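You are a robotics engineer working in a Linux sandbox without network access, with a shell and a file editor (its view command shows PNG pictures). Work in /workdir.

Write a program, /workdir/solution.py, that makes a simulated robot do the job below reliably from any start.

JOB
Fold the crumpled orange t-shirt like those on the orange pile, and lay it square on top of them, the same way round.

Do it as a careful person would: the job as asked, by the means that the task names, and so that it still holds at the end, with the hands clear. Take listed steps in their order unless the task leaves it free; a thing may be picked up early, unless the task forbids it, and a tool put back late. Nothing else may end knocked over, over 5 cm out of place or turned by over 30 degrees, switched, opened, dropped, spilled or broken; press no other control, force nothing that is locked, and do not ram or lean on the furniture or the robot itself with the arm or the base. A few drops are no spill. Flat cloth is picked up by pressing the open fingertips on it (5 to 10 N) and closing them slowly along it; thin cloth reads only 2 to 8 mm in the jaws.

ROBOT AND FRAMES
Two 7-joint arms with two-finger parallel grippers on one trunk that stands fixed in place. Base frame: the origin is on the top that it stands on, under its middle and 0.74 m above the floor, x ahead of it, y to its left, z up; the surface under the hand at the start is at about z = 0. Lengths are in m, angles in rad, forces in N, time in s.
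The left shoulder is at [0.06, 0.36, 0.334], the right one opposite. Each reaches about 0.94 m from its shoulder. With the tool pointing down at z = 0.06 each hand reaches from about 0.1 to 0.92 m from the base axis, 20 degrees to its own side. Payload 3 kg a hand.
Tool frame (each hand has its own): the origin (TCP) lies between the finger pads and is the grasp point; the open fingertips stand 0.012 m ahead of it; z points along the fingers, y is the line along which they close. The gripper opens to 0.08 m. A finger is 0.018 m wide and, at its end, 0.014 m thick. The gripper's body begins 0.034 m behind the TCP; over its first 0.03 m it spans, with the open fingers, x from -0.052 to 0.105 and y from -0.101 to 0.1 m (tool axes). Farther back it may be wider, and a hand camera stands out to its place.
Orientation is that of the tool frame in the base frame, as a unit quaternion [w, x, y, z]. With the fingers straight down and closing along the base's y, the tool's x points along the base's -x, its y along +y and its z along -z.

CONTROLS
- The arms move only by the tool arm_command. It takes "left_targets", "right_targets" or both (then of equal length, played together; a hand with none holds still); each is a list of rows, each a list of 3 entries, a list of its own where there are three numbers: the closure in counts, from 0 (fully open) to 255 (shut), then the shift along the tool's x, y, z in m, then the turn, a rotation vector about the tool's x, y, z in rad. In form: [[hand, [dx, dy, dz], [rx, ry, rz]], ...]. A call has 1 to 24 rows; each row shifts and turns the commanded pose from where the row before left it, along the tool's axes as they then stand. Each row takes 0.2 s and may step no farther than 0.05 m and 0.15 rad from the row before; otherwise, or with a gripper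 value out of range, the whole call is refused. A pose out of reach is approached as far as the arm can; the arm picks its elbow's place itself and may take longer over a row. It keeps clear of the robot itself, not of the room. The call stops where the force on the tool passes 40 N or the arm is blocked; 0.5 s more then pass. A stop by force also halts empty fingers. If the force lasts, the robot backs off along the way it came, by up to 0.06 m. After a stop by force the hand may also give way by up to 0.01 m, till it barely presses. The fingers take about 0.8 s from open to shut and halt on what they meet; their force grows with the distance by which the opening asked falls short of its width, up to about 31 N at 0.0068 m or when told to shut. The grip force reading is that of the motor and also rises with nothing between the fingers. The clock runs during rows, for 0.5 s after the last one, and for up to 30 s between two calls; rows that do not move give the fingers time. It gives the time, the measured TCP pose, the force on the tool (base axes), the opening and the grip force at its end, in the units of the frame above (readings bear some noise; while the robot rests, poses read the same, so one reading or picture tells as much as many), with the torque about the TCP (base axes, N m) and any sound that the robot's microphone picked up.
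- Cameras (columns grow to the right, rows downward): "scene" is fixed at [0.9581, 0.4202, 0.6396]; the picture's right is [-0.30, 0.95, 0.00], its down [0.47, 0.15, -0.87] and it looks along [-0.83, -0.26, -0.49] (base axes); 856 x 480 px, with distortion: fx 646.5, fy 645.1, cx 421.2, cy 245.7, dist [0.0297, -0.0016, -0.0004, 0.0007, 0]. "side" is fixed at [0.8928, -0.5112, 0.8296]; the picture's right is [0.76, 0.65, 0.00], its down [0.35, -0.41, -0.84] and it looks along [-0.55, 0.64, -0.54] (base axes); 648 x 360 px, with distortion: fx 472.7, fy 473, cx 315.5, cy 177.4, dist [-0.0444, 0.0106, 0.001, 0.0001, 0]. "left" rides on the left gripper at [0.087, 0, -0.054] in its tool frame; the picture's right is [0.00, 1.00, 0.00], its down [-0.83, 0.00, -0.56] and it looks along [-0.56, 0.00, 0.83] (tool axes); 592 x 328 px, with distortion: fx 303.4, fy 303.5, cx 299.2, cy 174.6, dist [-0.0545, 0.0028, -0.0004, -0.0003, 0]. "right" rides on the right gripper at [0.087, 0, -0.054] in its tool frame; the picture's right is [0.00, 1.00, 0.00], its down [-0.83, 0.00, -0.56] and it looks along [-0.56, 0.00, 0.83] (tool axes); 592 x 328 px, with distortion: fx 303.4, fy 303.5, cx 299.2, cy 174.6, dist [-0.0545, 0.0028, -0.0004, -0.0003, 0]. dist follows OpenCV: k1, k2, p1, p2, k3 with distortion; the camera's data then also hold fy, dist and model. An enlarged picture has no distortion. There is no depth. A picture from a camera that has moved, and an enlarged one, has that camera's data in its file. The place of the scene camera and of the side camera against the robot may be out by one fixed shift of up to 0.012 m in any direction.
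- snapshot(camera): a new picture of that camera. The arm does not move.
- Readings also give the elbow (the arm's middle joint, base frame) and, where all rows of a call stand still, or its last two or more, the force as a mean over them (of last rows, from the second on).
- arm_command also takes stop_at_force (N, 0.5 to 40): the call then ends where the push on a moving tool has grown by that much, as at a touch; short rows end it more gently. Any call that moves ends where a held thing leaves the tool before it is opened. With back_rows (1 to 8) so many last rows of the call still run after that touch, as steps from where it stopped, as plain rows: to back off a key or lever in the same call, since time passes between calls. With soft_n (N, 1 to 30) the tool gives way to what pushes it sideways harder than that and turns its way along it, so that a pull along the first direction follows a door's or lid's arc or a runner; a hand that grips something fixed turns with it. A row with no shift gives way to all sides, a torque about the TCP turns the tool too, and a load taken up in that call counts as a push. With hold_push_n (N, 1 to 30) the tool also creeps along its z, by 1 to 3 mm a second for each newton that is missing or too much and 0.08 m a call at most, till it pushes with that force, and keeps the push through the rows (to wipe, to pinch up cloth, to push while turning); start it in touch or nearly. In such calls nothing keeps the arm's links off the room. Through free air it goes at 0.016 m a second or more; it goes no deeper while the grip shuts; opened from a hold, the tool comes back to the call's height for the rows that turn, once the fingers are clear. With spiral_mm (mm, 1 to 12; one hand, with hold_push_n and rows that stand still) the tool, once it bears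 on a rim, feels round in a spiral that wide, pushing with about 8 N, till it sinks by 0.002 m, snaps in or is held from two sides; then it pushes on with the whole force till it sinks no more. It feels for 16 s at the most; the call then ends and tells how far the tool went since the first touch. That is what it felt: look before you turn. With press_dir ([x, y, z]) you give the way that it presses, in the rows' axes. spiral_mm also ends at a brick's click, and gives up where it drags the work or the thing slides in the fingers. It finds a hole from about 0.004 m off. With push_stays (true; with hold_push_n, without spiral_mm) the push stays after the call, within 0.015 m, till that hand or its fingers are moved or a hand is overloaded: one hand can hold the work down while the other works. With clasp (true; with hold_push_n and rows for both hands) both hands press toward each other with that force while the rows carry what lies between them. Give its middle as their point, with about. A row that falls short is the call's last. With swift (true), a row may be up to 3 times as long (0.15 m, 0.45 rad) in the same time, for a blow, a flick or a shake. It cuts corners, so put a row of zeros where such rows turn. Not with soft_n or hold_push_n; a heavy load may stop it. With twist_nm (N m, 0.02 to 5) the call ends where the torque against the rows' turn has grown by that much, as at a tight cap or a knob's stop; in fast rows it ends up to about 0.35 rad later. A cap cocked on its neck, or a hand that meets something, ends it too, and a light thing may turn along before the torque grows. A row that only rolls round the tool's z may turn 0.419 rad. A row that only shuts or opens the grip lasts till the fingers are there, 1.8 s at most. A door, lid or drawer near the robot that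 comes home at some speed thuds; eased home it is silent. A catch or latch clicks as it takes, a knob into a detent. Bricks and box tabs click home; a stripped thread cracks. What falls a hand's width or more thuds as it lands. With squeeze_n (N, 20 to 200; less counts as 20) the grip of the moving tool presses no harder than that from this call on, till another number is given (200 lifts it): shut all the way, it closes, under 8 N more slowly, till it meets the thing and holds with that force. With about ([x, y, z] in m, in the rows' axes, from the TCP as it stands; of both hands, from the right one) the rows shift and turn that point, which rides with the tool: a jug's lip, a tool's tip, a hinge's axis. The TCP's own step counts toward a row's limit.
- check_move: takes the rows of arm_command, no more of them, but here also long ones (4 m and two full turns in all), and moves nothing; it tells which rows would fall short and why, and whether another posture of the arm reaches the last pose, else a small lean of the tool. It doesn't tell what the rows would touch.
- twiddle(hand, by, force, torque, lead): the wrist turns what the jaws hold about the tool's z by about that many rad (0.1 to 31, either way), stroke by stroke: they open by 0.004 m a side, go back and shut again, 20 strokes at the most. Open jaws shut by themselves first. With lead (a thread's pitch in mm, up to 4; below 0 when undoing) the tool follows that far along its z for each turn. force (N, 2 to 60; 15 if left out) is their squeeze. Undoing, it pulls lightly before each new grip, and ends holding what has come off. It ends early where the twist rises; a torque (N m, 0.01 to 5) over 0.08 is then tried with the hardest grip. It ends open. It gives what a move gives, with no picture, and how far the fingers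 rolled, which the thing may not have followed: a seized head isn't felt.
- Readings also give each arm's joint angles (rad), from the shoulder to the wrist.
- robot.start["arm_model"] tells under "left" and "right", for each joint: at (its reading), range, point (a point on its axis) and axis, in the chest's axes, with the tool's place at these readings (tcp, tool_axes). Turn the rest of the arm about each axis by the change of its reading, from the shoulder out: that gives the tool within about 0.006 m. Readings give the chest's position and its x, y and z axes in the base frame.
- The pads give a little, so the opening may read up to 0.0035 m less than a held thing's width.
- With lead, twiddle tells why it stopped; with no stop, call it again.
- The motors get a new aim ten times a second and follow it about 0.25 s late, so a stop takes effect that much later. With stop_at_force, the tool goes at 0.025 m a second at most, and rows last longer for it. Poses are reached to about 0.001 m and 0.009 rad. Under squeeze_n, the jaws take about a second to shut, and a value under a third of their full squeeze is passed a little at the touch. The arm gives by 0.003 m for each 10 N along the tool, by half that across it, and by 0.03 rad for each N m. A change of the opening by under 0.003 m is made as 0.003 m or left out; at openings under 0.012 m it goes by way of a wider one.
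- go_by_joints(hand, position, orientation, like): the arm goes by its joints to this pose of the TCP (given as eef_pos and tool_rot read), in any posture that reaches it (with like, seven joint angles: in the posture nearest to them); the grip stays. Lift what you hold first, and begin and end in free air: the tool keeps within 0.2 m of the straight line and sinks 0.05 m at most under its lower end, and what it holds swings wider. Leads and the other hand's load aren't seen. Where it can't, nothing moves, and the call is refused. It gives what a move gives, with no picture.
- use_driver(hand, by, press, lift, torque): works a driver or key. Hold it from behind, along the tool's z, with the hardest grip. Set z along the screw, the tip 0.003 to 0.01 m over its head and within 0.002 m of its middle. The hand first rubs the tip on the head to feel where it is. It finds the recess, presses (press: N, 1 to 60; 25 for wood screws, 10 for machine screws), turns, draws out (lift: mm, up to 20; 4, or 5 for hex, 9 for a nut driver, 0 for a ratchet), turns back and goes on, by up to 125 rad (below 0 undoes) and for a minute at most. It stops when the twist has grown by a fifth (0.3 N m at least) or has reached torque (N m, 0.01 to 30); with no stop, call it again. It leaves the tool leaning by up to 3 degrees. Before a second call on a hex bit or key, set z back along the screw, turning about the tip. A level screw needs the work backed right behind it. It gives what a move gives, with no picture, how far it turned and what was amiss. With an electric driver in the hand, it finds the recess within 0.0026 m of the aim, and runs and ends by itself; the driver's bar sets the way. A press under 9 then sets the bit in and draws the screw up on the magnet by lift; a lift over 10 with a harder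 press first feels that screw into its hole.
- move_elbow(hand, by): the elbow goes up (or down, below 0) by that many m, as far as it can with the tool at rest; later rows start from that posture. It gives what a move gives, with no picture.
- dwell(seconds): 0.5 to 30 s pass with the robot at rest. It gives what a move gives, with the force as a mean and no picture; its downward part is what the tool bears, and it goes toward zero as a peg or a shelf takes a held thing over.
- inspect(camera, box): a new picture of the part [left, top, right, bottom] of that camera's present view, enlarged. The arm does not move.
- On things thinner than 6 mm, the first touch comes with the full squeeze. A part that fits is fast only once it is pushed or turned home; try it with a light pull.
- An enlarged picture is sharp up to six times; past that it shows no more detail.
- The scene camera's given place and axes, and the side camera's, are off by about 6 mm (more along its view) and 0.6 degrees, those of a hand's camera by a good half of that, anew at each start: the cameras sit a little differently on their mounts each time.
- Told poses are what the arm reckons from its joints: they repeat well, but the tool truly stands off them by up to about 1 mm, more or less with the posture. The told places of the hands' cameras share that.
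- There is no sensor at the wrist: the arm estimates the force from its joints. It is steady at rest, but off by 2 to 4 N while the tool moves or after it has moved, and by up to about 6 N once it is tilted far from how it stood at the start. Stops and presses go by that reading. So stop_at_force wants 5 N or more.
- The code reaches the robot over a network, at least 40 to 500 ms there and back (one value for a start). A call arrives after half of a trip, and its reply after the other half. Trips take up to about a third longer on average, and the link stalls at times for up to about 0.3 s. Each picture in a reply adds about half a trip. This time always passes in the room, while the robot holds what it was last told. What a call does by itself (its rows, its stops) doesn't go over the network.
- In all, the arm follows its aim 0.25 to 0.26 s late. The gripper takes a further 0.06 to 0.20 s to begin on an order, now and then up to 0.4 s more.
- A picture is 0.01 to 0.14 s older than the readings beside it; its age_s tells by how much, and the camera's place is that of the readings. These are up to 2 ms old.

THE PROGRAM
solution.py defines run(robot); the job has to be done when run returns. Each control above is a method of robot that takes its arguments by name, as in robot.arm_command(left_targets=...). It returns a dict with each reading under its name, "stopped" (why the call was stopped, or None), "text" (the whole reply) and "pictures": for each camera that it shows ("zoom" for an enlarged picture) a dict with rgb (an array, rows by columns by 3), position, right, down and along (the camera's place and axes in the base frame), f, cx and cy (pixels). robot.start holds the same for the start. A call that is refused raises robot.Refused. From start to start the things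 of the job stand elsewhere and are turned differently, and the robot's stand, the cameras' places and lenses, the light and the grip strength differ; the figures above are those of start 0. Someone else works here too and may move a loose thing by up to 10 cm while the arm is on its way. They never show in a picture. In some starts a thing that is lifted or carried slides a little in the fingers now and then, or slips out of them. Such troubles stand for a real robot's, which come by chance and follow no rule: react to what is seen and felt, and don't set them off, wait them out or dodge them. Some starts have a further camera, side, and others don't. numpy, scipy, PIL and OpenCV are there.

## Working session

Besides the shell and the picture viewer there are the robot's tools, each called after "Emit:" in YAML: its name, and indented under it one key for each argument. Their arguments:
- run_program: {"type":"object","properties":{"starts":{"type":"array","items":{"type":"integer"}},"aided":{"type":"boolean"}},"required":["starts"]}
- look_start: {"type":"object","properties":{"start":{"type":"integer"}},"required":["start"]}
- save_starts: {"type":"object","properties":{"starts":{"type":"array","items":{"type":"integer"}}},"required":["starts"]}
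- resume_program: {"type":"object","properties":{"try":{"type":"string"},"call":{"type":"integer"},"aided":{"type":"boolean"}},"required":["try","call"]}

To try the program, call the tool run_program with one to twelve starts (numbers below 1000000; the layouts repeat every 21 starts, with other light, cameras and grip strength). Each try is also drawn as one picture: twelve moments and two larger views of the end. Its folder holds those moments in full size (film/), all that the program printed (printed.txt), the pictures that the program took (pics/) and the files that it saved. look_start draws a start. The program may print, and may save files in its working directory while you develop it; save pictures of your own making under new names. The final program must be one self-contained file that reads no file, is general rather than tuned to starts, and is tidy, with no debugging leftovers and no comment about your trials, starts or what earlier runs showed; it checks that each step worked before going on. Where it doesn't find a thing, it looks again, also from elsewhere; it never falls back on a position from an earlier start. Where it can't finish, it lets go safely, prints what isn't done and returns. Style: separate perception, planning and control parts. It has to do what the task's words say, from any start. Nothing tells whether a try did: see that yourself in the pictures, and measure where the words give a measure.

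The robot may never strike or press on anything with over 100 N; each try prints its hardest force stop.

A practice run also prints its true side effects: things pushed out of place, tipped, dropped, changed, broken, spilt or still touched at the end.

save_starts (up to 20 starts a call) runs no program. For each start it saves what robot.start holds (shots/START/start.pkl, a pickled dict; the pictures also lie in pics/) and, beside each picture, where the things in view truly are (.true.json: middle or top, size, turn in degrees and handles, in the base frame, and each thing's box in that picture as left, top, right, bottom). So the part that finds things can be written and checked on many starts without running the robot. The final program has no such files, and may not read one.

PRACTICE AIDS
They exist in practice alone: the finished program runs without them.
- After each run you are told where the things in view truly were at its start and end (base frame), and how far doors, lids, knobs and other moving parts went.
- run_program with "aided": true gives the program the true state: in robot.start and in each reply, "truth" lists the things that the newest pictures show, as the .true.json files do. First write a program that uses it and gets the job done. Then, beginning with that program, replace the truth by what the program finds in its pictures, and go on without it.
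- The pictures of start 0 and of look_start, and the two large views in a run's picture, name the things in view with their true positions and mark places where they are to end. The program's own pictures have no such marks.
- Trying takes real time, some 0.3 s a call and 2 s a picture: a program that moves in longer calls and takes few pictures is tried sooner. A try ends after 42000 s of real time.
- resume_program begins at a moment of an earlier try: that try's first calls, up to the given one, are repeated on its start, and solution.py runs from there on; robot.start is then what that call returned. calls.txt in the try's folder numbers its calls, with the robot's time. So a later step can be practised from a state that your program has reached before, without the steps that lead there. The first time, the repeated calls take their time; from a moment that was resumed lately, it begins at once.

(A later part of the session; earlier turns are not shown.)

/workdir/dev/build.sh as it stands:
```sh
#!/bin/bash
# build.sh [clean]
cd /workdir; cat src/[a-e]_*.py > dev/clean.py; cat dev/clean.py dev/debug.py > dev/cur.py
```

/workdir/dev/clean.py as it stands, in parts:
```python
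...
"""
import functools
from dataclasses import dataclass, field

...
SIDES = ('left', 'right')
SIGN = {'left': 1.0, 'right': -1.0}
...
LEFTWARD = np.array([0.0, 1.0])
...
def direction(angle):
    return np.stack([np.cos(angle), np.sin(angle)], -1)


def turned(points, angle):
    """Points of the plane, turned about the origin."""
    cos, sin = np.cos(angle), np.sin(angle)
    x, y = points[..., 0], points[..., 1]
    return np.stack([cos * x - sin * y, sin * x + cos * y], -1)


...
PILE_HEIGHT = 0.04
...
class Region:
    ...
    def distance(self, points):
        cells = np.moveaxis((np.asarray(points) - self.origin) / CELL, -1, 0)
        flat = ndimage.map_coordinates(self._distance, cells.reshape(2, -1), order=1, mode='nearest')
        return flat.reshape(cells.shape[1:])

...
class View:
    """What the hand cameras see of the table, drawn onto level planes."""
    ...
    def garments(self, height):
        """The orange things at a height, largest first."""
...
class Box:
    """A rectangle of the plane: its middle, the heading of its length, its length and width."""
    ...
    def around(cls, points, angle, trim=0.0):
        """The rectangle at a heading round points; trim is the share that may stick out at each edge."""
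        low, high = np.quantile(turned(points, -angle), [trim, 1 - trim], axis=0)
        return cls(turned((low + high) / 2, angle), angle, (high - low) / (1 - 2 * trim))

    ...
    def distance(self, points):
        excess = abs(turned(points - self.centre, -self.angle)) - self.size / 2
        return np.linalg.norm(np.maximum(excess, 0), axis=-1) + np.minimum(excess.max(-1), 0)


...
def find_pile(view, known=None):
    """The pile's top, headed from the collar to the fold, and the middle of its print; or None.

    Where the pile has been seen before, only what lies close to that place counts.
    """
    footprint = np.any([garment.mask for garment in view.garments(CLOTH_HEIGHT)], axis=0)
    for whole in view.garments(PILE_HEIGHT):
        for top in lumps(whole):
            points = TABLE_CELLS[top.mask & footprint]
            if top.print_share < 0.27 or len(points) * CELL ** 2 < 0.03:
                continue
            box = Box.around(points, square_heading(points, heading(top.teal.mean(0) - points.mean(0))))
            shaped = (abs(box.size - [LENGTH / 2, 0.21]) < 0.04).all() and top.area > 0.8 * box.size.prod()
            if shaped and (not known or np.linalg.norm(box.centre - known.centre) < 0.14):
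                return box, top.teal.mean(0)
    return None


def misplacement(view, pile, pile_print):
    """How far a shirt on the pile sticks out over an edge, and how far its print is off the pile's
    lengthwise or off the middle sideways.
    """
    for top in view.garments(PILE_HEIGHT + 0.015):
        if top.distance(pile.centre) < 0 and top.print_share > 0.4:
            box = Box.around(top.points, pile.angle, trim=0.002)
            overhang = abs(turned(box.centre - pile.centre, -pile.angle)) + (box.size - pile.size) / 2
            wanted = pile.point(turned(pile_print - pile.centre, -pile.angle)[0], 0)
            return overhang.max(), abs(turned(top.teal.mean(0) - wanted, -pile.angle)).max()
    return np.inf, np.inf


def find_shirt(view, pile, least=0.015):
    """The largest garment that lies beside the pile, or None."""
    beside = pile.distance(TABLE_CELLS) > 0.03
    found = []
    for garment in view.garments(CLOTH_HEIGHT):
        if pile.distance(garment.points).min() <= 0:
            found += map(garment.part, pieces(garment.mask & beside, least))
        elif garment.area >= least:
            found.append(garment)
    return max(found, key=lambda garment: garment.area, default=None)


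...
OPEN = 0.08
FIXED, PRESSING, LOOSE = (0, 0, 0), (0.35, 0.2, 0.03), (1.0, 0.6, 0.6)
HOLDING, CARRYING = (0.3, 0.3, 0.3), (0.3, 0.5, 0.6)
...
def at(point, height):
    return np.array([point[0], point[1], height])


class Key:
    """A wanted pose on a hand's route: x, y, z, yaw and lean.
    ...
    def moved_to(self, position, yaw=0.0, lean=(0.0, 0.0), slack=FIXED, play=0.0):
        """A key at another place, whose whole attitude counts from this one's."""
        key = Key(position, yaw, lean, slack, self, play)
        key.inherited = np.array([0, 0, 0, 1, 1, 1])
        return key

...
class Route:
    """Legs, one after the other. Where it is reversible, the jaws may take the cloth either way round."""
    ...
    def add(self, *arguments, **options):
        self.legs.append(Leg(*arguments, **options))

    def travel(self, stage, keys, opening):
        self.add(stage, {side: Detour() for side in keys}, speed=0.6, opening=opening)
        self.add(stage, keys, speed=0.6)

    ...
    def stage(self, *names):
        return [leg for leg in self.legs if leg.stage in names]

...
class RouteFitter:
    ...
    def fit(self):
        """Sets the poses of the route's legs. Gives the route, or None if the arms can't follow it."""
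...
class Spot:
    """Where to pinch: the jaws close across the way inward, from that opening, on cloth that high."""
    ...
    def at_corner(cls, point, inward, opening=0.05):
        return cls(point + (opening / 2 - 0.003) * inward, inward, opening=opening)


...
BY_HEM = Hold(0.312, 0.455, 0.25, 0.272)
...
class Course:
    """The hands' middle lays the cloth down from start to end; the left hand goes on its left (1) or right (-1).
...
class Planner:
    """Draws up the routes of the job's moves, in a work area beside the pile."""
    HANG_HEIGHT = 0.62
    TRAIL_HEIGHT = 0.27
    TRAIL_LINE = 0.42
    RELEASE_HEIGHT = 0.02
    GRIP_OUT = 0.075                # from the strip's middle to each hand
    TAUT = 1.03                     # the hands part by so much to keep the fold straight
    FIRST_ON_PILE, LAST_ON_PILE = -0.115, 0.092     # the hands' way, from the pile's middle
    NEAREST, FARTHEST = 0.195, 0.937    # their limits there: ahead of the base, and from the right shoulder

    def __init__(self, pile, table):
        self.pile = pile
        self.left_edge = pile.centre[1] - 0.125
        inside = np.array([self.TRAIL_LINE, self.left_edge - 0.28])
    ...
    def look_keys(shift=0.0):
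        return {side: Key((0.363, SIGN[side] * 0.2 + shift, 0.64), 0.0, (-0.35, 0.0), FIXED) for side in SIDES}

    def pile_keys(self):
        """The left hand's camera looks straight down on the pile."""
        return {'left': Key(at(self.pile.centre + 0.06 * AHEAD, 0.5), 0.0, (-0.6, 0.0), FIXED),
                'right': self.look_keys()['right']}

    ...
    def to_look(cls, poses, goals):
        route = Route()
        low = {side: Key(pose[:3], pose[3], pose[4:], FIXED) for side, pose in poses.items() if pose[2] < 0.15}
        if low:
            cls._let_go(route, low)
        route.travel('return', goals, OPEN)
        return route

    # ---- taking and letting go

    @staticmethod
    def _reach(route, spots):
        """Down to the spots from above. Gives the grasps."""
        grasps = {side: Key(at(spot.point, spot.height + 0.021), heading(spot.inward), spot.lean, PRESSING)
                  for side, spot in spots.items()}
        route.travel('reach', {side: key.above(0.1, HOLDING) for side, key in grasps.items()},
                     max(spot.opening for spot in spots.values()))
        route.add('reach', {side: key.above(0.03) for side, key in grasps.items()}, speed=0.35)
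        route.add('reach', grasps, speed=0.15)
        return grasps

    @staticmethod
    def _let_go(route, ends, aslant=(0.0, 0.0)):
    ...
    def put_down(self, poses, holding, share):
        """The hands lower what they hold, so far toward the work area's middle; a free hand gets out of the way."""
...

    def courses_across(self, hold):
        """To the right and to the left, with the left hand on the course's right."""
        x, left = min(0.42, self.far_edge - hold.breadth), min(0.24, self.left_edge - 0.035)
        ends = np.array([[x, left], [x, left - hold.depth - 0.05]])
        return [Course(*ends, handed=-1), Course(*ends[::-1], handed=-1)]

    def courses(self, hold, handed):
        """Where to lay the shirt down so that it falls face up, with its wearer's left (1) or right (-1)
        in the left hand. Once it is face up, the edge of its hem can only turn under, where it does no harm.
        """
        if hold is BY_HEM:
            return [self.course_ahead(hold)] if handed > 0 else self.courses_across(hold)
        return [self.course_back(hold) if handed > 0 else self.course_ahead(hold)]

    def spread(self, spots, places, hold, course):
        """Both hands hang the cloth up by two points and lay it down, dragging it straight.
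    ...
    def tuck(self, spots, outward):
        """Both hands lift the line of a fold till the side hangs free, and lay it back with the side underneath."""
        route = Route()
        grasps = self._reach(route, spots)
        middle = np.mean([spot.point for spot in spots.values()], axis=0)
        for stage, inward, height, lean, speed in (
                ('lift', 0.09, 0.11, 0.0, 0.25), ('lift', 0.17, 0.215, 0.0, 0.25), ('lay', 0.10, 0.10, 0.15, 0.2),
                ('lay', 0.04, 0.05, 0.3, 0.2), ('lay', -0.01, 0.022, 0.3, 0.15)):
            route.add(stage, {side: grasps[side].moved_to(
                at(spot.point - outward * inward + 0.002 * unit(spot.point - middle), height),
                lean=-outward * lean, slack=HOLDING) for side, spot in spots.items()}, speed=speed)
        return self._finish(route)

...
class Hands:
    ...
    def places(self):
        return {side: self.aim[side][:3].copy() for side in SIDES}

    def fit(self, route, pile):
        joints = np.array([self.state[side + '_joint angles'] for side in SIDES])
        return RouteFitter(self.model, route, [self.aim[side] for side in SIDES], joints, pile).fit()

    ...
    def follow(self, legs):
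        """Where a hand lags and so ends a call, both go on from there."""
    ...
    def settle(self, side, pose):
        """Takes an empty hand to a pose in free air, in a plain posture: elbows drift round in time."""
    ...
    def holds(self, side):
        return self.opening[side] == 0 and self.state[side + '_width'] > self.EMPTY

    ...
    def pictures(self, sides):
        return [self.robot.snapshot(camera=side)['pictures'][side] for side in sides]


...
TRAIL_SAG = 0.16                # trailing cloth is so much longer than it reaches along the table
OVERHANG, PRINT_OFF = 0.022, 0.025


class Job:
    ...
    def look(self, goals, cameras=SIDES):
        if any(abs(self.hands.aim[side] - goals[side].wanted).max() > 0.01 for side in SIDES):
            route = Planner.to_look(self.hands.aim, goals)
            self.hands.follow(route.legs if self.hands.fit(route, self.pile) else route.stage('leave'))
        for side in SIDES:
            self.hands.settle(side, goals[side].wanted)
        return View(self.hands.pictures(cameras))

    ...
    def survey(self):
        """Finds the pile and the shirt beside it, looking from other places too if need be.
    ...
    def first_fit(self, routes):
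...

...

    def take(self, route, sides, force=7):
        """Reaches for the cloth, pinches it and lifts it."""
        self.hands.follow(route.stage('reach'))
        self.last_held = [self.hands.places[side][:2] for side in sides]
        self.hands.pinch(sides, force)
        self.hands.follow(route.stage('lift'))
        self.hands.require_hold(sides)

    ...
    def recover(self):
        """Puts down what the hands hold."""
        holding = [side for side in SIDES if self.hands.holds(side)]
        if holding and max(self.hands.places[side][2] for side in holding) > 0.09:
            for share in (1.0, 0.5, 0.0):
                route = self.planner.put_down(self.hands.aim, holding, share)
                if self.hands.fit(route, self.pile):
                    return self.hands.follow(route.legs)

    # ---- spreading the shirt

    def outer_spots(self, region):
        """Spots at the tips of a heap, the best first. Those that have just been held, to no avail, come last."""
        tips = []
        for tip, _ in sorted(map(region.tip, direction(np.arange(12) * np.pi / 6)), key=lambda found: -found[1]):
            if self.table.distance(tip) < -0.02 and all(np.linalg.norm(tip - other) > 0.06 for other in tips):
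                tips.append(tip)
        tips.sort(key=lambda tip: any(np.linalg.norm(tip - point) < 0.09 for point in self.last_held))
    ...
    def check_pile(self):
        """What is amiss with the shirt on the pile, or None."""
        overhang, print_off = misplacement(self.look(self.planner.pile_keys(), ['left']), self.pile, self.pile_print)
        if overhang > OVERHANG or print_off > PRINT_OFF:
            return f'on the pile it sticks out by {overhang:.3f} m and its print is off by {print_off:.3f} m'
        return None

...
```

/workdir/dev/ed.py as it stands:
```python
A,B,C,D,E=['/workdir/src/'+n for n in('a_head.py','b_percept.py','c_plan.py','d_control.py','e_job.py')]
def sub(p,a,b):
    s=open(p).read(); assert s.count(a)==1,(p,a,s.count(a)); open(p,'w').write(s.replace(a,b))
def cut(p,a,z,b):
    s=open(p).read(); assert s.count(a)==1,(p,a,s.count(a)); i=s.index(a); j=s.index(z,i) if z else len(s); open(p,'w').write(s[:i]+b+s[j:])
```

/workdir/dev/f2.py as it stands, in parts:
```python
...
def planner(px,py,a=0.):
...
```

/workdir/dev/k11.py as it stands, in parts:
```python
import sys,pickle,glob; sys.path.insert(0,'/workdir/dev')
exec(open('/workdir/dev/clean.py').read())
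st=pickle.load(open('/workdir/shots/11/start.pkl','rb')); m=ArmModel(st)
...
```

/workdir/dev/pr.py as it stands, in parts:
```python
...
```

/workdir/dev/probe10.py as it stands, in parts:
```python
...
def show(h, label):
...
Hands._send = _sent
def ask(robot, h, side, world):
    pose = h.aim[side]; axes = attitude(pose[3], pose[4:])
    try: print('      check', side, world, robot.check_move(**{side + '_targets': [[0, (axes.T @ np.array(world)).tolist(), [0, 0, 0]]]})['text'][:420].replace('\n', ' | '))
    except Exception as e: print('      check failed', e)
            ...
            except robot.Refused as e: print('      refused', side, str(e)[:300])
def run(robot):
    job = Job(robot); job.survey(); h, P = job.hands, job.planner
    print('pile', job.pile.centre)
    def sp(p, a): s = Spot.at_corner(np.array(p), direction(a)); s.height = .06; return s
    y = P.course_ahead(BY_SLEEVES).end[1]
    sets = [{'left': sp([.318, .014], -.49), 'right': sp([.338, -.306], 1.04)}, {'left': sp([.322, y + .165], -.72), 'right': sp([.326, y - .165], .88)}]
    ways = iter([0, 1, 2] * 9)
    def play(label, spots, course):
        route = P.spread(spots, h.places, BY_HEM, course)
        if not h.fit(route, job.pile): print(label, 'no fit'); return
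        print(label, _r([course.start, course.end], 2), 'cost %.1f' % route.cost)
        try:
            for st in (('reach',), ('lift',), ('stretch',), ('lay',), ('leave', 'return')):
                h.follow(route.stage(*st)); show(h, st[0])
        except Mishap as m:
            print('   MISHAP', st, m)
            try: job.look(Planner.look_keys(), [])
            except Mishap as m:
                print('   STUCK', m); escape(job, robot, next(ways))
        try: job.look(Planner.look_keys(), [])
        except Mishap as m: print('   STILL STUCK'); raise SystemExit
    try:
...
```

```bash
cd /workdir; ls runs | tail -4; cut -c1-420 runs/025_start53/printed.txt | sed -E 's/ el=\[[^]]*\]//g; s/, "(left|right) joints allow[^"]*"//g' | head -120
```

```text
024_start83
025_start10
025_start5
025_start53
pile [0.316 0.326]
across [[0.42, -0.34], [0.42, 0.17]] cost 7.6
    reach t=8.0 l p=[0.338, 0.004, 0.081] q=[0.57, 0.26, 0.3, 2.55, -0.23, 0.35, 0.57] r p=[0.348, -0.287, 0.081] q=[0.19, -0.03, 0.07, 2.91, -0.41, 0.45, -0.48]
    lift t=10.8 l p=[0.556, -0.2, 0.525] q=[0.47, 0.57, 0.63, 0.96, -0.36, 1.38, -2.18] r p=[0.284, -0.2, 0.525] q=[0.13, -0.9, 0.26, 2.3, 0.22, 1.73, 0.31]
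    stretch t=11.8 l p=[0.576, -0.2, 0.525] q=[0.52, 0.65, 0.61, 0.81, -0.39, 1.43, -2.21] r p=[0.264, -0.2, 0.525] q=[0.15, -0.96, 0.26, 2.32, 0.23, 1.76, 0.32]
    lay t=16.4 l p=[0.576, 0.166, 0.023] q=[-0.27, 0.68, 0.53, 2.23, -0.19, 0.26, -2.43] r p=[0.263, 0.166, 0.022] q=[0.55, 0.73, 0.59, 2.1, -0.63, 0.5, 1.82]
    leave t=19.8 l p=[0.362, 0.2, 0.64] q=[-0.88, -0.55, 0.78, 1.51, 0.42, 2.34, 0.01] r p=[0.362, -0.2, 0.64] q=[0.12, -0.31, 0.19, 1.54, 0.2, 2.22, 0.39]
then ahead [[0.15, -0.05], [0.65, -0.05]] cost 13.3
    reach t=29.6 l p=[0.265, 0.151, 0.081] q=[0.83, -0.03, -0.04, 2.92, 0.12, 0.47, 0.14] r p=[0.574, 0.15, 0.081] q=[0.66, 0.88, 0.17, 1.39, -0.16, 0.92, 0.0]
    lift t=32.6 l p=[0.319, 0.087, 0.524] q=[0.86, -0.15, -0.09, 1.71, 0.08, 2.17, -0.29] r p=[0.32, -0.185, 0.524] q=[0.2, -0.74, 0.04, 2.28, 0.52, 1.71, 1.74]
    stretch t=33.6 l p=[0.319, 0.108, 0.525] q=[0.85, -0.19, -0.1, 1.76, 0.05, 2.17, -0.32] r p=[0.319, -0.206, 0.525] q=[0.19, -0.75, 0.0, 2.29, 0.49, 1.74, 1.71]
    lay t=38.2 l p=[0.651, 0.107, 0.023] q=[0.43, 0.86, -0.06, 1.56, 0.18, 0.98, -1.46] r p=[0.651, -0.205, 0.022] q=[-0.04, 0.82, 0.32, 1.69, -0.21, 0.94, 1.44]
    leave t=41.9 l p=[0.364, 0.201, 0.64] q=[0.48, -0.3, -0.08, 1.55, 0.14, 2.21, 0.48] r p=[0.363, -0.201, 0.64] q=[-0.13, -0.33, 0.37, 1.53, 0.24, 2.25, 0.32]
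across [[0.42, 0.17], [0.42, -0.34]] cost 7.0
    reach t=51.4 l p=[0.337, 0.003, 0.08] q=[0.97, 0.24, -0.09, 2.63, -0.31, 0.13, -2.4] r p=[0.349, -0.286, 0.08] q=[0.53, -0.02, -0.28, 2.92, -0.33, 0.44, -0.37]
    lift t=55.0 l p=[0.283, 0.101, 0.523] q=[0.56, -0.45, 0.31, 1.98, -0.08, 1.92, -2.32] r p=[0.555, 0.101, 0.525] q=[0.51, 0.44, 0.27, 1.0, 0.08, 1.64, -2.25]
    stretch t=56.1 l p=[0.264, 0.101, 0.523] q=[0.58, -0.48, 0.32, 2.0, -0.06, 1.94, -2.29] r p=[0.575, 0.101, 0.526] q=[0.52, 0.54, 0.26, 0.84, 0.06, 1.7, -2.26]
    lay t=60.1 l p=[0.261, -0.34, 0.021] q=[1.13, 1.14, 0.29, 1.07, -0.36, 1.17, -1.25] r p=[0.577, -0.336, 0.023] q=[-0.09, 0.55, 0.1, 2.21, 0.55, 0.53, -3.18]
    leave t=65.3 l p=[0.364, 0.201, 0.637] q=[-1.05, 0.86, 2.31, 1.53, -0.32, 2.28, 1.27] r p=[0.363, -0.2, 0.64] q=[-0.06, -0.32, 0.33, 1.54, 0.23, 2.24, 0.34]
then ahead [[0.15, -0.05], [0.65, -0.05]] cost 13.5
    reach t=85.4 l p=[0.572, -0.324, 0.081] q=[0.73, 1.3, 0.45, 0.78, -0.55, 0.8, -2.92] r p=[0.267, -0.323, 0.081] q=[1.38, -0.48, -1.46, 2.98, -0.8, 0.87, -2.69]
    lift t=89.1 l p=[0.32, 0.087, 0.525] q=[0.08, -0.66, 0.46, 2.12, 0.35, 1.62, -1.34] r p=[0.321, -0.184, 0.525] q=[1.52, -0.9, -0.51, 2.2, -0.42, 1.8, -3.11]
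    stretch t=90.1 l p=[0.32, 0.107, 0.525] q=[0.08, -0.7, 0.42, 2.15, 0.34, 1.63, -1.38] r p=[0.321, -0.204, 0.524] q=[1.5, -0.95, -0.51, 2.22, -0.43, 1.82, -3.13]
    lay t=95.5 l p=[0.65, 0.106, 0.022] q=[-0.1, 0.98, 0.59, 1.54, -0.46, 1.05, -1.47] r p=[0.653, -0.206, 0.022] q=[2.54, -1.12, -2.15, 1.78, -1.16, 1.08, -3.42]
    leave t=99.6 l p=[0.363, 0.2, 0.64] q=[-0.46, -0.38, 0.59, 1.52, 0.3, 2.28, 0.21] r p=[0.364, -0.2, 0.64] q=[1.05, -0.35, -0.48, 1.55, 0.05, 2.2, 0.65]
across [[0.42, -0.34], [0.42, 0.17]] cost 3.5
    reach t=109.1 l p=[0.338, 0.082, 0.081] q=[0.64, 0.14, 0.13, 2.72, -0.05, 0.33, 0.12] r p=[0.341, -0.218, 0.081] q=[1.67, -0.01, -1.22, 2.91, -0.17, 0.36, -3.37]
    lift t=112.9 l p=[0.556, -0.2, 0.524] q=[0.68, 0.51, 0.27, 0.97, -0.15, 1.34, -2.22] r p=[0.284, -0.199, 0.525] q=[1.12, -0.91, -0.27, 2.3, -0.22, 1.73, -2.19]
    stretch t=113.9 l p=[0.577, -0.2, 0.524] q=[0.68, 0.6, 0.26, 0.82, -0.16, 1.4, -2.25] r p=[0.263, -0.2, 0.525] q=[1.13, -0.95, -0.24, 2.32, -0.2, 1.75, -2.15]
    lay t=118.4 l p=[0.576, 0.168, 0.022] q=[-0.02, 0.6, 0.34, 2.23, 0.27, 0.25, -2.73] r p=[0.265, 0.166, 0.021] q=[1.47, 0.63, -0.24, 2.12, 0.14, 0.41, -1.52]
    leave t=121.9 l p=[0.363, 0.2, 0.64] q=[-0.28, -0.35, 0.48, 1.53, 0.27, 2.26, 0.28] r p=[0.362, -0.2, 0.64] q=[1.08, -0.36, -0.5, 1.55, 0.04, 2.19, 0.66]
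across [[0.42, 0.17], [0.42, -0.34]] cost 13.3
    reach t=133.8 l p=[0.337, 0.08, 0.082] q=[0.6, 0.13, 0.15, 2.8, -0.15, 0.11, 0.23] r p=[0.34, -0.218, 0.081] q=[0.57, -0.0, -0.11, 2.91, -0.17, 0.36, -0.23]
    lift t=136.8 l p=[0.284, 0.1, 0.525] q=[0.39, -0.62, 0.32, 2.11, 0.16, 1.73, 0.71] r p=[0.555, 0.1, 0.525] q=[0.8, 0.43, -0.05, 1.0, -0.03, 1.65, -2.36]
    stretch t=137.9 l p=[0.263, 0.1, 0.525] q=[0.4, -0.67, 0.33, 2.13, 0.18, 1.75, 0.73] r p=[0.574, 0.101, 0.526] q=[0.78, 0.52, -0.05, 0.85, -0.02, 1.7, -2.38]
    SHORT t=141.7 l p=[0.263, -0.286, 0.066] q=[0.85, 0.89, 0.54, 1.53, -0.58, 1.0, 1.66] r p=[0.576, -0.298, 0.053] q=[0.2, 0.52, -0.15, 2.12, 0.54, 0.81, -3.32]
      TEXT ["left hand out of reach, approached as far as the arm can: row 14 (row 14: the arm would meet the robot's body; short by 0.018 m and 0.122 rad)"]
    SHORT t=142.7 l p=[0.263, -0.286, 0.066] q=[0.85, 0.89, 0.54, 1.53, -0.58, 1.0, 1.66] r p=[0.576, -0.319, 0.038] q=[0.2, 0.56, -0.19, 2.11, 0.6, 0.8, -3.29]
      TEXT ["left hand out of reach, approached as far as the arm can: row 1 (row 1: the arm would meet the robot's body; short by 0.044 m and 0.297 rad)"]
   MISHAP ('lay',) a hand fell short
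across again [[0.42, 0.17], [0.42, -0.34]] cost 4.6
    reach t=151.9 l p=[0.337, 0.003, 0.082] q=[0.71, 0.24, 0.13, 2.61, -0.52, 0.19, -2.23] r p=[0.349, -0.286, 0.08] q=[0.16, -0.02, 0.1, 2.92, -0.36, 0.43, -0.47]
    lift t=155.6 l p=[0.282, 0.099, 0.525] q=[0.34, -0.59, 0.37, 2.07, 0.15, 1.79, -2.41] r p=[0.557, 0.098, 0.526] q=[0.59, 0.41, 0.21, 1.03, -0.05, 1.62, -2.4]
    stretch t=157.3 l p=[0.263, 0.099, 0.525] q=[0.35, -0.63, 0.38, 2.09, 0.17, 1.8, -2.4] r p=[0.575, 0.099, 0.526] q=[0.59, 0.51, 0.21, 0.88, -0.06, 1.68, -2.41]
    lay t=161.4 l p=[0.264, -0.34, 0.022] q=[1.03, 1.21, 0.5, 1.02, -0.61, 1.25, -1.11] r p=[0.575, -0.336, 0.024] q=[-0.08, 0.54, 0.08, 2.22, 0.6, 0.54, -3.38]
    SHORT t=164.1 l p=[0.263, -0.339, 0.076] q=[0.74, 1.39, 1.18, 1.06, -1.24, 1.54, -0.94] r p=[0.575, -0.34, 0.151] q=[-0.04, 0.3, -0.0, 2.15, 0.37, 0.98, -3.11]
      TEXT ['left hand out of reach, approached as far as the arm can: row 3 (row 3: the arm would meet the other arm; short by 0.076 m and 0.105 rad)']
   MISHAP ('leave', 'return') a hand fell short
    SHORT t=166.1 l p=[0.263, -0.339, 0.088] q=[0.73, 1.37, 1.18, 1.07, -1.22, 1.55, -0.94] r p=[0.575, -0.34, 0.151] q=[-0.04, 0.3, -0.0, 2.15, 0.37, 0.98, -3.11]
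      TEXT ['left hand out of reach, approached as far as the arm can: row 2 (row 2: the arm would meet the other arm; short by 0.027 m and 0.0 rad)']
    SHORT t=167.1 l p=[0.263, -0.339, 0.088] q=[0.73, 1.37, 1.18, 1.07, -1.22, 1.55, -0.94] r p=[0.575, -0.34, 0.151] q=[-0.04, 0.3, -0.0, 2.15, 0.37, 0.98, -3.11]
      TEXT ['left hand out of reach, approached as far as the arm can: row 1 (row 1: the arm would meet the other arm; short by 0.027 m and 0.0 rad)']
    SHORT t=168.1 l p=[0.263, -0.339, 0.088] q=[0.73, 1.37, 1.18, 1.07, -1.22, 1.55, -0.94] r p=[0.575, -0.34, 0.151] q=[-0.04, 0.3, -0.0, 2.15, 0.38, 0.97, -3.11]
      TEXT ['left hand out of reach, approached as far as the arm can: row 1 (row 1: the arm would meet the other arm; short by 0.073 m and 0.262 rad)']
   STUCK a hand fell short
      check left [0, 0, 0.1] left hand would fall short: row 1 (row 1: the arm would meet the other arm; short by 0.1 m and 0.0 rad; no clear posture reaches the last pose from here; it does with the tool turned by [-0.244, 0.087, 0.0] rad about the base axes)
      check left [0.1, 0, 0] every row is in reach
      check left [0, 0.15, 0] every row is in reach
      check right [0, 0, 0.1] every row is in reach
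      check right [0.1, 0, 0] every row is in reach
      check right [0, -0.15, 0] every row is in reach
    joints right None t=175.7 l p=[0.263, -0.339, 0.088] q=[0.73, 1.37, 1.18, 1.07, -1.22, 1.55, -0.94] r p=[0.363, -0.2, 0.64] q=[0.6, -0.3, -0.16, 1.54, 0.13, 2.21, 0.52]
    joints left None t=179.4 l p=[0.363, 0.2, 0.64] q=[0.35, -0.3, 0.03, 1.54, 0.17, 2.22, 0.45] r p=[0.363, -0.2, 0.64] q=[0.6, -0.3, -0.16, 1.54, 0.13, 2.21, 0.52]
across again [[0.42, 0.17], [0.42, -0.34]] cost 7.3
    reach t=186.8 l p=[0.337, 0.004, 0.08] q=[0.84, 0.24, 0.03, 2.62, -0.32, 0.18, -2.41] r p=[0.351, -0.286, 0.081] q=[0.67, -0.02, -0.42, 2.92, -0.36, 0.43, -0.38]
    SHORT t=191.2 l p=[0.286, 0.086, 0.42] q=[0.5, -0.52, 0.3, 2.3, 0.13, 1.57, -2.51] r p=[0.525, 0.015, 0.434] q=[0.2, 0.12, 0.48, 1.67, 0.02, 1.36, -1.92]
      TEXT ['left hand out of reach, approached as far as the arm can: row 8 (row 8: the arm would meet the other arm; short by 0.013 m and 0.035 rad)']
    lift t=193.3 l p=[0.284, 0.1, 0.526] q=[0.44, -0.52, 0.43, 2.02, -0.1, 1.86, -2.4] r p=[0.555, 0.1, 0.526] q=[0.34, 0.48, 0.61, 1.0, -0.19, 1.66, -2.17]
    stretch t=194.4 l p=[0.264, 0.1, 0.525] q=[0.46, -0.55, 0.43, 2.04, -0.08, 1.87, -2.38] r p=[0.574, 0.1, 0.526] q=[0.38, 0.58, 0.59, 0.83, -0.23, 1.72, -2.18]
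    lay t=200.3 l p=[0.266, -0.338, 0.023] q=[1.03, 1.32, 0.6, 0.83, -0.66, 1.43, -1.17] r p=[0.577, -0.339, 0.022] q=[-0.33, 0.58, 0.3, 2.18, 0.27, 0.58, -2.99]
    SHORT t=203.2 l p=[0.265, -0.339, 0.043] q=[0.85, 1.5, 1.2, 0.82, -1.25, 1.64, -1.06] r p=[0.577, -0.338, 0.062] q=[-0.22, 0.47, 0.2, 2.21, 0.37, 0.66, -3.05]
      TEXT ['left hand out of reach, approached as far as the arm can: row 2 (row 2: the arm would meet the other arm; short by 0.02 m and 0.0 rad)']
    SHORT t=205.0 l p=[0.265, -0.338, 0.056] q=[0.79, 1.46, 1.21, 0.93, -1.25, 1.6, -0.98] r p=[0.577, -0.338, 0.106] q=[-0.26, 0.38, 0.22, 2.2, 0.39, 0.79, -3.05]
      TEXT ['left hand out of reach, approached as far as the arm can: row 1 (row 1: the arm would meet the other arm; short by 0.05 m and 0.192 rad)']
   MISHAP ('leave', 'return') a hand fell short
    SHORT t=206.4 l p=[0.265, -0.339, 0.057] q=[0.79, 1.46, 1.21, 0.93, -1.25, 1.6, -0.98] r p=[0.577, -0.338, 0.145] q=[-0.27, 0.29, 0.22, 2.2, 0.38, 0.87, -3.03]
      TEXT ['left hand out of reach, approached as far as the arm can: row 2 (row 2: the arm would meet the other arm; short by 0.039 m and 0.0 rad)']
    SHORT t=207.4 l p=[0.265, -0.339, 0.059] q=[0.79, 1.46, 1.21, 0.94, -1.24, 1.6, -0.98] r p=[0.576, -0.338, 0.191] q=[-0.28, 0.22, 0.22, 2.17, 0.38, 1.0, -3.01]
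      TEXT ['left hand out of reach, approached as far as the arm can: row 1 (row 1: the arm would meet the other arm; short by 0.083 m and 0.192 rad)']
   STUCK a hand fell short
      check left [0, 0, 0.1] left hand would fall short: row 1 (row 1: the arm would meet the other arm; short by 0.099 m and 0.0 rad; no clear posture reaches the last pose from here; it does with the tool turned by [-0.244, 0.07, 0.017] rad about the base axes)
      check left [0.1, 0, 0] left hand would fall short: row 1 (row 1: the arm is stretched; short by 0.013 m and 0.0 rad; no clear posture reaches the last pose from here; it does with the tool turned by [-0.454, -0.244, -0.07] rad about the base axes)
      check left [0, 0.15, 0] every row is in reach
      check right [0, 0, 0.1] every row is in reach
      check right [0.1, 0, 0] every row is in reach
      check right [0, -0.15, 0] every row is in reach
    alone right t=211.7 l p=[0.265, -0.339, 0.059] q=[0.79, 1.46, 1.21, 0.94, -1.24, 1.6, -0.98] r p=[0.42, -0.38, 0.58] q=[-0.43, -0.32, 0.13, 1.75, 0.37, 2.1, -0.19]
    SHORT t=213.2 l p=[0.265, -0.339, 0.059] q=[0.79, 1.46, 1.2, 0.93, -1.24, 1.6, -0.98] r p=[0.42, -0.38, 0.58] q=[-0.43, -0.32, 0.13, 1.75, 0.37, 2.1, -0.19]
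      TEXT ['left hand out of reach, approached as far as the arm can: row 1 (row 1: the arm would meet the other arm; short by 0.065 m and 0.332 rad)']
      alone: a hand fell short
    alone left t=213.2 l p=[0.265, -0.339, 0.059] q=[0.79, 1.46, 1.2, 0.93, -1.24, 1.6, -0.98] r p=[0.42, -0.38, 0.58] q=[-0.43, -0.32, 0.13, 1.75, 0.37, 2.1, -0.19]
    alone right t=214.4 l p=[0.265, -0.339, 0.059] q=[0.79, 1.46, 1.2, 0.93, -1.24, 1.6, -0.98] r p=[0.42, -0.38, 0.58] q=[-0.43, -0.32, 0.13, 1.75, 0.37, 2.1, -0.19]
    SHORT t=215.5 l p=[0.265, -0.339, 0.059] q=[0.79, 1.46, 1.2, 0.93, -1.24, 1.6, -0.98] r p=[0.42, -0.38, 0.58] q=[-0.43, -0.32, 0.13, 1.75, 0.37, 2.1, -0.19]
      TEXT ['left hand out of reach, approached as far as the arm can: row 1 (row 1: the arm would meet the other arm; short by 0.065 m and 0.332 rad)']
      alone: a hand fell short
    alone left t=215.5 l p=[0.265, -0.339, 0.059] q=[0.79, 1.46, 1.2, 0.93, -1.24, 1.6, -0.98] r p=[0.42, -0.38, 0.58] q=[-0.43, -0.32, 0.13, 1.75, 0.37, 2.1, -0.19]
    SHORT t=217.4 l p=[0.265, -0.339, 0.059] q=[0.79, 1.46, 1.2, 0.93, -1.24, 1.6, -0.98] r p=[0.42, -0.38, 0.58] q=[-0.43, -0.32, 0.13, 1.75, 0.37, 2.1, -0.19]
      TEXT ['left hand out of reach, approached as far as the arm can: row 2 (row 2: the arm would meet the other arm; short by 0.04 m and 0.0 rad)']
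    SHORT t=218.4 l p=[0.265, -0.339, 0.059] q=[0.79, 1.46, 1.2, 0.93, -1.24, 1.6, -0.98] r p=[0.42, -0.38, 0.58] q=[-0.43, -0.32, 0.12, 1.76, 0.37, 2.1, -0.19]
      TEXT ['left hand out of reach, approached as far as the arm can: row 1 (row 1: the arm would meet the other arm; short by 0.04 m and 0.0 rad)']
    SHORT t=219.4 l p=[0.265, -0.339, 0.059] q=[0.79, 1.46, 1.2, 0.93, -1.24, 1.6, -0.98] r p=[0.42, -0.38, 0.58] q=[-0.43, -0.32, 0.12, 1.76, 0.37, 2.1, -0.19]
      TEXT ['left hand out of reach, approached as far as the arm can: row 1 (row 1: the arm would meet the other arm; short by 0.13 m and 0.262 rad)']
   STILL STUCK
```

```bash
cd /workdir; for s in 10 5; do grep -E "^across|^then|SHORT|TEXT|MISHAP|STUCK" runs/025_start$s/printed.txt | cut -c1-300; done; cp dev/solution_023.py solution.py
```

```text
across [[0.42, -0.28], [0.42, 0.22]] cost 2.2
then ahead [[0.15, 0.0], [0.65, 0.0]] cost 7.6
across [[0.42, 0.22], [0.42, -0.28]] cost 2.6
then ahead [[0.15, 0.0], [0.65, 0.0]] cost 10.3
across [[0.42, -0.26], [0.42, 0.24]] cost 1.3
then ahead [[0.16, 0.0], [0.66, 0.0]] cost 5.4
across [[0.42, 0.24], [0.42, -0.26]] cost 1.1
then ahead [[0.16, 0.0], [0.66, 0.0]] cost 8.2
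```

```bash
cd /workdir; cat > /tmp/e.py <<'EOF'
from ed import *
sub(A,"import functools\n","import contextlib\nimport functools\n")
cut(B,'def misplacement(view, pile, pile_print):','def find_shirt','''def misplacement(view, pile, pile_print):
    """For a shirt on the pile: how far it hangs over an edge, how far a part sticks out of its own
    rectangle, and how far its print is off the pile's lengthwise or off the middle sideways.
    """
    for top in view.garments(PILE_HEIGHT + 0.015):
        if top.distance(pile.centre) < 0 and top.print_share > 0.4:
            whole, body = (Box.around(top.points, pile.angle, trim) for trim in (0.002, 0.02))
            overhang = abs(turned(whole.centre - pile.centre, -pile.angle)) + (whole.size - pile.size) / 2
            wanted = pile.point(turned(pile_print - pile.centre, -pile.angle)[0], 0)
            print_off = abs(turned(top.teal.mean(0) - wanted, -pile.angle))
            return np.array([overhang.max(), body.distance(top.outline).max(), print_off.max()])
    return np.full(3, np.inf)


''')
sub(C,"    RELEASE_HEIGHT = 0.02\n","    RELEASE_HEIGHT = 0.022\n    CROSSING = 0.29                 # how far a hand may go, low down, toward the other arm's base\n")
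sub(C,"('lay', -0.01, 0.022, 0.3, 0.15)","('lay', -0.01, 0.023, 0.3, 0.15)")
sub(C,'''        route.travel('return', goals, OPEN)
        return route

    # ---- taking''','''        route.travel('return', goals, OPEN)
        return route

    @staticmethod
    def apart(poses):
        """Frees arms that block each other: a hand that has crossed over backs toward its side, and low ones rise."""
        route = Route()
        for least_height in (0.0, 0.17):
            keys = {}
            for side, pose in poses.items():
                point = pose[:2] + SIGN[side] * LEFTWARD * np.clip(-SIGN[side] * pose[1], 0, 0.15)
                now = Key(pose[:3], pose[3], pose[4:], FIXED)
                keys[side] = now.moved_to(at(point, max(pose[2], least_height)), slack=HOLDING)
            route.add('leave', keys, speed=0.25)
        return route

    # ---- taking''')
cut(C,'    def courses_across(self, hold):','    def courses(self','''    def courses_across(self, hold):
        """To the left and, where there is room, to the right; the left hand goes on the course's right."""
        x, left = min(0.42, self.far_edge - hold.breadth), min(0.23, self.left_edge - 0.05)
        ends = np.array([[x, left - hold.depth - 0.05], [x, left]])
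        courses = Course(*ends, handed=-1), Course(*ends[::-1], handed=-1)
        return [course for course in courses if abs(course.end[1]) < self.CROSSING]

''')
sub(E,"OVERHANG, PRINT_OFF = 0.022, 0.025\n","MOST_MISPLACEMENT = (0.022, 0.015, 0.025)   # overhang, parts that stick out, the print's place\n")
cut(E,'''        if any(abs(self.hands.aim[side] - goals''','''        return View(self.hands.pictures(cameras))''','''        """Takes the hands to the goals, by their joints where the arms block each other, and takes pictures."""
        if any(abs(self.hands.aim[side] - goals[side].wanted).max() > 0.01 for side in SIDES):
            try:
                self.withdraw(Planner.to_look(self.hands.aim, goals))
            except Mishap:
                if self.hands.state['stopped']:
                    raise
                with contextlib.suppress(Mishap):
                    self.withdraw(Planner.apart(self.hands.aim))
        for side in sorted(SIDES, key=lambda side: -SIGN[side] * self.hands.places[side][1]):
            self.hands.settle(side, goals[side].wanted)
''')
sub(E,'''    def take(self, route, sides, force=7):''','''    def withdraw(self, route):
        """Follows a route with empty hands; if the arms can't follow all of it, they only leave the cloth."""
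        self.hands.follow(route.legs if self.hands.fit(route, self.pile) else route.stage('leave'))

    def take(self, route, sides, force=7):''')
cut(E,'''        holding = [side for side in SIDES if self.hands.holds(side)]''','''    # ---- spreading the shirt''','''        holding = [side for side in SIDES if self.hands.holds(side)]
        for share in (1.0, 0.5, 0.0):
            if any(self.hands.places[side][2] > 0.09 for side in holding):
                with contextlib.suppress(Mishap):
                    self.hands.follow(self.first_fit([self.planner.put_down(self.hands.aim, holding, share)]).legs)

''')
cut(E,'''        overhang, print_off = misplacement(''','''        return None

    # ---- the whole''','''        errors = misplacement(self.look(self.planner.pile_keys(), ['left']), self.pile, self.pile_print)
        if (errors > MOST_MISPLACEMENT).any():
            return 'it overhangs by {:.3f} m, sticks out by {:.3f} m and has its print {:.3f} m off'.format(*errors)
''')
EOF
PYTHONPATH=dev python3 /tmp/e.py && dev/build.sh && awk 'length>120{print FILENAME": "FNR}' dev/clean.py; sed -i "s/,\*out)/)/" dev/pr.py; python3 dev/pr.py runs/02[1-4]_*; python3 dev/f3.py "[(.32,.33),(.32,.38),(.37,.38),(.37,.43),(.37,.58),(.27,.53)]" | grep across
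```

```text
021_start26     size [0.215 0.203] mis [0.023 0.01  0.035]
021_start27     size [0.227 0.215] mis [0.01  0.009 0.018]
021_start31     size [0.227 0.231] mis [0.027 0.011 0.009]
021_start44     size [0.227 0.212] mis [0.016 0.008 0.006]
021_start55     size [0.227 0.215] mis [0.018 0.016 0.011]
021_start62     size [0.222 0.211] mis [0.012 0.008 0.008]
022_start25     size [0.228 0.202] mis [0.004 0.009 0.009]
022_start28     size [0.227 0.21 ] mis [0.01  0.012 0.007]
022_start30     size [0.231 0.213] mis [0.016 0.008 0.014]
022_start33     size [0.229 0.213] mis [0.017 0.01  0.005]
022_start36     size [0.225 0.21 ] mis [0.01  0.012 0.009]
022_start38     size [0.23  0.209] mis [0.008 0.009 0.006]
023_start17005  size [0.23  0.205] mis [0.016 0.008 0.008]
023_start218    size [0.222 0.212] mis [0.016 0.012 0.006]
023_start333    size [0.226 0.213] mis [0.025 0.014 0.012]
023_start333    size [0.226 0.21 ] mis [0.017 0.01  0.012]
023_start4529   size [0.228 0.2  ] mis [0.006 0.01  0.01 ]
023_start506    size [0.225 0.216] mis [0.019 0.01  0.01 ]
023_start90025  size [0.225 0.197] mis [0.016 0.008 0.007]
024_start42     size [0.225 0.195] mis [0.004 0.01  0.01 ]
024_start42     size [0.228 0.195] mis [0.006 0.009 0.009]
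024_start43     size [0.222 0.214] mis [0.018 0.021 0.015]
024_start43     size [0.223 0.215] mis [0.018 0.02  0.015]
024_start47     size [0.23  0.198] mis [0.007 0.01  0.003]
024_start47     size [0.23  0.198] mis [0.008 0.01  0.002]
024_start76     size [0.227 0.207] mis [0.012 0.011 0.011]
024_start76     size [0.23 0.21] mis [0.01  0.011 0.011]
024_start83     size [0.228 0.202] mis [0.016 0.012 0.001]
024_start83     size [0.228 0.203] mis [0.016 0.015 0.002]
0.32 0.33 hem near across [ 0.42 -0.35] [0.42 0.16] ok   cost 5.4 [0.4, 0.1, 0.0, 0.0, 0.0, 0.0, 0.2, 0.1] leg 4.3/15 cpu 2.6
0.32 0.33 hem near across [ 0.42 -0.35] then ahead ok   cost 4.4 [0.2, 0.0, 0.2, 0.0, 0.0, 0.0, 0.0, 0.2] leg 1.5/15 cpu 1.4
0.32 0.38 hem near across [ 0.42 -0.3 ] [0.42 0.2 ] ok   cost 3.7 [0.2, 0.1, 0.0, 0.0, 0.0, 0.0, 0.1, 0.0] leg 11.0/15 cpu 1.0
0.32 0.38 hem near across [ 0.42 -0.3 ] then ahead ok   cost 3.9 [0.3, 0.0, 0.0, 0.0, 0.0, 0.0, 0.0, 0.1] leg 4.3/15 cpu 1.1
0.37 0.38 hem near across [ 0.42 -0.3 ] [0.42 0.2 ] ok   cost 2.6 [0.2, 0.1, 0.0, 0.0, 0.0, 0.0, 0.1, 0.0] leg 4.7/15 cpu 1.0
0.37 0.38 hem near across [ 0.42 -0.3 ] then ahead ok   cost 3.6 [0.3, 0.0, 0.1, 0.0, 0.0, 0.0, 0.0, 0.1] leg 4.3/15 cpu 1.1
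0.37 0.43 hem near across [ 0.42 -0.28] [0.42 0.23] ok   cost 4.5 [0.1, 0.1, 0.0, 0.0, 0.0, 0.0, 0.1, 0.0] leg 7.0/15 cpu 1.2
0.37 0.43 hem near across [ 0.42 -0.28] then ahead ok   cost 4.3 [0.3, 0.0, 0.1, 0.0, 0.0, 0.0, 0.0, 0.1] leg 4.3/15 cpu 1.2
0.37 0.43 hem near across [0.42 0.23] [ 0.42 -0.28] ok   cost 3.0 [0.0, 0.1, 0.2, 0.0, 0.0, 0.0, 0.0, 0.0] leg 10.0/15 cpu 1.1
0.37 0.43 hem near across [0.42 0.23] then ahead ok   cost 8.4 [0.6, 0.0, 0.3, 0.0, 0.0, 0.0, 0.0, 0.0] leg 3.0/15 cpu 3.7
0.37 0.58 hem near across [ 0.42 -0.28] [0.42 0.23] ok   cost 1.4 [0.2, 0.0, 0.1, 0.0, 0.0, 0.0, 0.0, 0.0] leg 4.7/15 cpu 1.0
0.37 0.58 hem near across [ 0.42 -0.28] then ahead ok   cost 4.2 [0.3, 0.0, 0.1, 0.0, 0.0, 0.0, 0.0, 0.0] leg 4.3/15 cpu 1.1
0.37 0.58 hem near across [0.42 0.23] [ 0.42 -0.28] ok   cost 2.3 [0.0, 0.0, 0.1, 0.0, 0.0, 0.0, 0.0, 0.0] leg 12.0/15 cpu 1.3
0.37 0.58 hem near across [0.42 0.23] then ahead ok   cost 8.7 [0.6, 0.2, 0.4, 0.0, 0.0, 0.0, 0.0, 0.0] leg 3.0/15 cpu 3.8
0.27 0.53 hem near across [ 0.39 -0.28] [0.39 0.23] ok   cost 3.8 [0.3, 0.1, 0.1, 0.0, 0.0, 0.0, 0.0, 0.0] leg 4.3/15 cpu 1.2
0.27 0.53 hem near across [ 0.39 -0.28] then ahead ok   cost 7.3 [0.6, 0.0, 0.1, 0.0, 0.0, 0.0, 0.0, 0.0] leg 4.3/15 cpu 2.0
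0.27 0.53 hem near across [0.39 0.23] [ 0.39 -0.28] ok   cost 3.9 [0.2, 0.1, 0.1, 0.0, 0.0, 0.0, 0.0, 0.1] leg 3.0/15 cpu 1.1
0.27 0.53 hem near across [0.39 0.23] then ahead ok   cost 14.3 [1.3, 0.0, 0.5, 0.0, 0.0, 0.0, 0.0, 0.0] leg 3.0/15 cpu 5.9
```

```bash
cd /workdir; cat > /tmp/e.py <<'EOF'
from ed import *
sub(C,"        for least_height in (0.0, 0.17):","        for least_height, opening in ((0.0, None), (0.17, OPEN)):")
sub(C,"            route.add('leave', keys, speed=0.25)","            route.add('leave', keys, speed=0.25, opening=opening)")
EOF
PYTHONPATH=dev python3 /tmp/e.py && dev/build.sh
python3 - <<'EOF'
s=open('/workdir/dev/probe10.py').read()
s=s[:s.index('def ask(')]+'''
def run(robot):
    job = Job(robot); job.survey(); h, P = job.hands, job.planner
    def sp(p, a): s = Spot.at_corner(np.array(p), direction(a)); s.height = .06; return s
    spots = {'left': sp([.318, .014], -.49), 'right': sp([.338, -.306], 1.04)}
    jams = 0
    for _ in range(4):
        route = P.spread(spots, h.places, BY_HEM, Course(np.array([.42, .17]), np.array([.42, -.34]), -1))
        if not h.fit(route, job.pile): print('no fit'); continue
        try: h.follow(route.legs); print('went through')
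        except Mishap as m: print('MISHAP', m); jams += 1
        job.look(Planner.look_keys(), []); show(h, 'looked'); print(h.state['left_width'], h.state['right_width'])
        if jams > 1: break
'''
open('/workdir/solution.py','w').write(open('/workdir/dev/clean.py').read()+s)
EOF
```

```text
(no output)
```

Emit:
run_program:
  starts: [53]
  aided: true

```text
start 53: the program ran to its end; ended at 127 s after 29 calls; force stops 1, the hardest at 44 N; side effects: none; picture: runs/026_start53/film.png
truly, at the start (base frame, m): orange t-shirt middle [0.315, -0.112, 0.032], its own corners (two of the hem, then the upper outer ends) [[0.284, -0.058, 0.002], [0.311, -0.129, 0.001], [0.275, -0.217, 0.007], [0.241, -0.128, 0.013]], the middle of its top edge [0.271, -0.225, 0.004], 19% lying open; folded orange t-shirt middle [0.319, 0.328, 0.031], turned 91.0 degrees; folded orange t-shirt middle [0.321, 0.336, 0.01], turned 89.0 degrees
truly, at the end (base frame, m): orange t-shirt middle [0.315, -0.112, 0.032], its own corners (two of the hem, then the upper outer ends) [[0.284, -0.058, 0.002], [0.311, -0.129, 0.001], [0.275, -0.217, 0.007], [0.241, -0.128, 0.013]], the middle of its top edge [0.271, -0.225, 0.004], 19% lying open
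ight joints allow a turn about the tool's z of: [5.236, 0.0]"]
    looked t=92.9 l p=[0.363, 0.2, 0.64] q=[0.38, -0.3, 0.0, 1.54, 0.16, 2.22, 0.46] el=[0.05, 0.36, 0.66] r p=[0.363, -0.2, 0.64] q=[0.61, -0.31, -0.17, 1.55, 0.13, 2.21, 0.52] el=[0.05, -0.38, 0.66]
0.0801 0.0799
    SHORT t=111.7 l p=[0.263, -0.341, 0.055] q=[0.87, 1.44, 1.1, 0.83, -1.14, 1.61, -1.07] el=[0.21, 0.07, 0.34] r p=[0.576, -0.341, 0.064] q=[-0.22, 0.45, 0.19, 2.22, 0.39, 0.64, -3.05] el=[0.27, -0.39, 0.58]
      TEXT ['left hand out of reach, approached as far as the arm can: row 21 (row 21: the arm would meet the other arm; short by 0.009 m and 0.0 rad)', "left joints allow a turn about the tool's z of: [1.745, -0.349]", "right joints allow a turn about the tool's z of: [5.411, 0.0]"]
    SHORT t=112.9 l p=[0.263, -0.341, 0.054] q=[0.87, 1.44, 1.1, 0.83, -1.13, 1.61, -1.07] el=[0.21, 0.07, 0.34] r p=[0.577, -0.34, 0.108] q=[-0.22, 0.36, 0.17, 2.21, 0.44, 0.78, -3.08] el=[0.25, -0.39, 0.6]
      TEXT ['left hand out of reach, approached as far as the arm can: row 1 (row 1: the arm would meet the other arm; short by 0.054 m and 0.262 rad)', "left joints allow a turn about the tool's z of: [1.745, -0.873]", "right joints allow a turn about the tool's z of: [5.411, -0.175]"]
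MISHAP a hand fell short
    SHORT t=114.3 l p=[0.262, -0.341, 0.06] q=[0.87, 1.43, 1.11, 0.84, -1.13, 1.61, -1.07] el=[0.21, 0.07, 0.34] r p=[0.576, -0.34, 0.147] q=[-0.22, 0.28, 0.17, 2.22, 0.42, 0.86, -3.04] el=[0.22, -0.38, 0.62]
      TEXT ['left hand out of reach, approached as far as the arm can: row 2 (row 2: the arm would meet the other arm; short by 0.035 m and 0.0 rad)', "left joints allow a turn about the tool's z of: [1.745, -0.873]", "right joints allow a turn about the tool's z of: [5.236, -0.175]"]
    SHORT t=115.5 l p=[0.262, -0.341, 0.062] q=[0.86, 1.42, 1.1, 0.85, -1.13, 1.61, -1.06] el=[0.21, 0.07, 0.34] r p=[0.577, -0.34, 0.194] q=[-0.22, 0.2, 0.16, 2.18, 0.38, 0.99, -2.97] el=[0.2, -0.38, 0.63]
      TEXT ['left hand out of reach, approached as far as the arm can: row 1 (row 1: the arm would meet the other arm; short by 0.077 m and 0.175 rad)', "left joints allow a turn about the tool's z of: [1.745, -0.873]", "right joints allow a turn about the tool's z of: [5.061, -0.175]"]
    looked t=126.5 l p=[0.363, 0.2, 0.64] q=[0.36, -0.3, 0.02, 1.54, 0.17, 2.21, 0.45] el=[0.04, 0.36, 0.66] r p=[0.363, -0.2, 0.639] q=[0.6, -0.31, -0.16, 1.55, 0.13, 2.2, 0.52] el=[0.05, -0.38, 0.66]
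0.0801 0.0796
```

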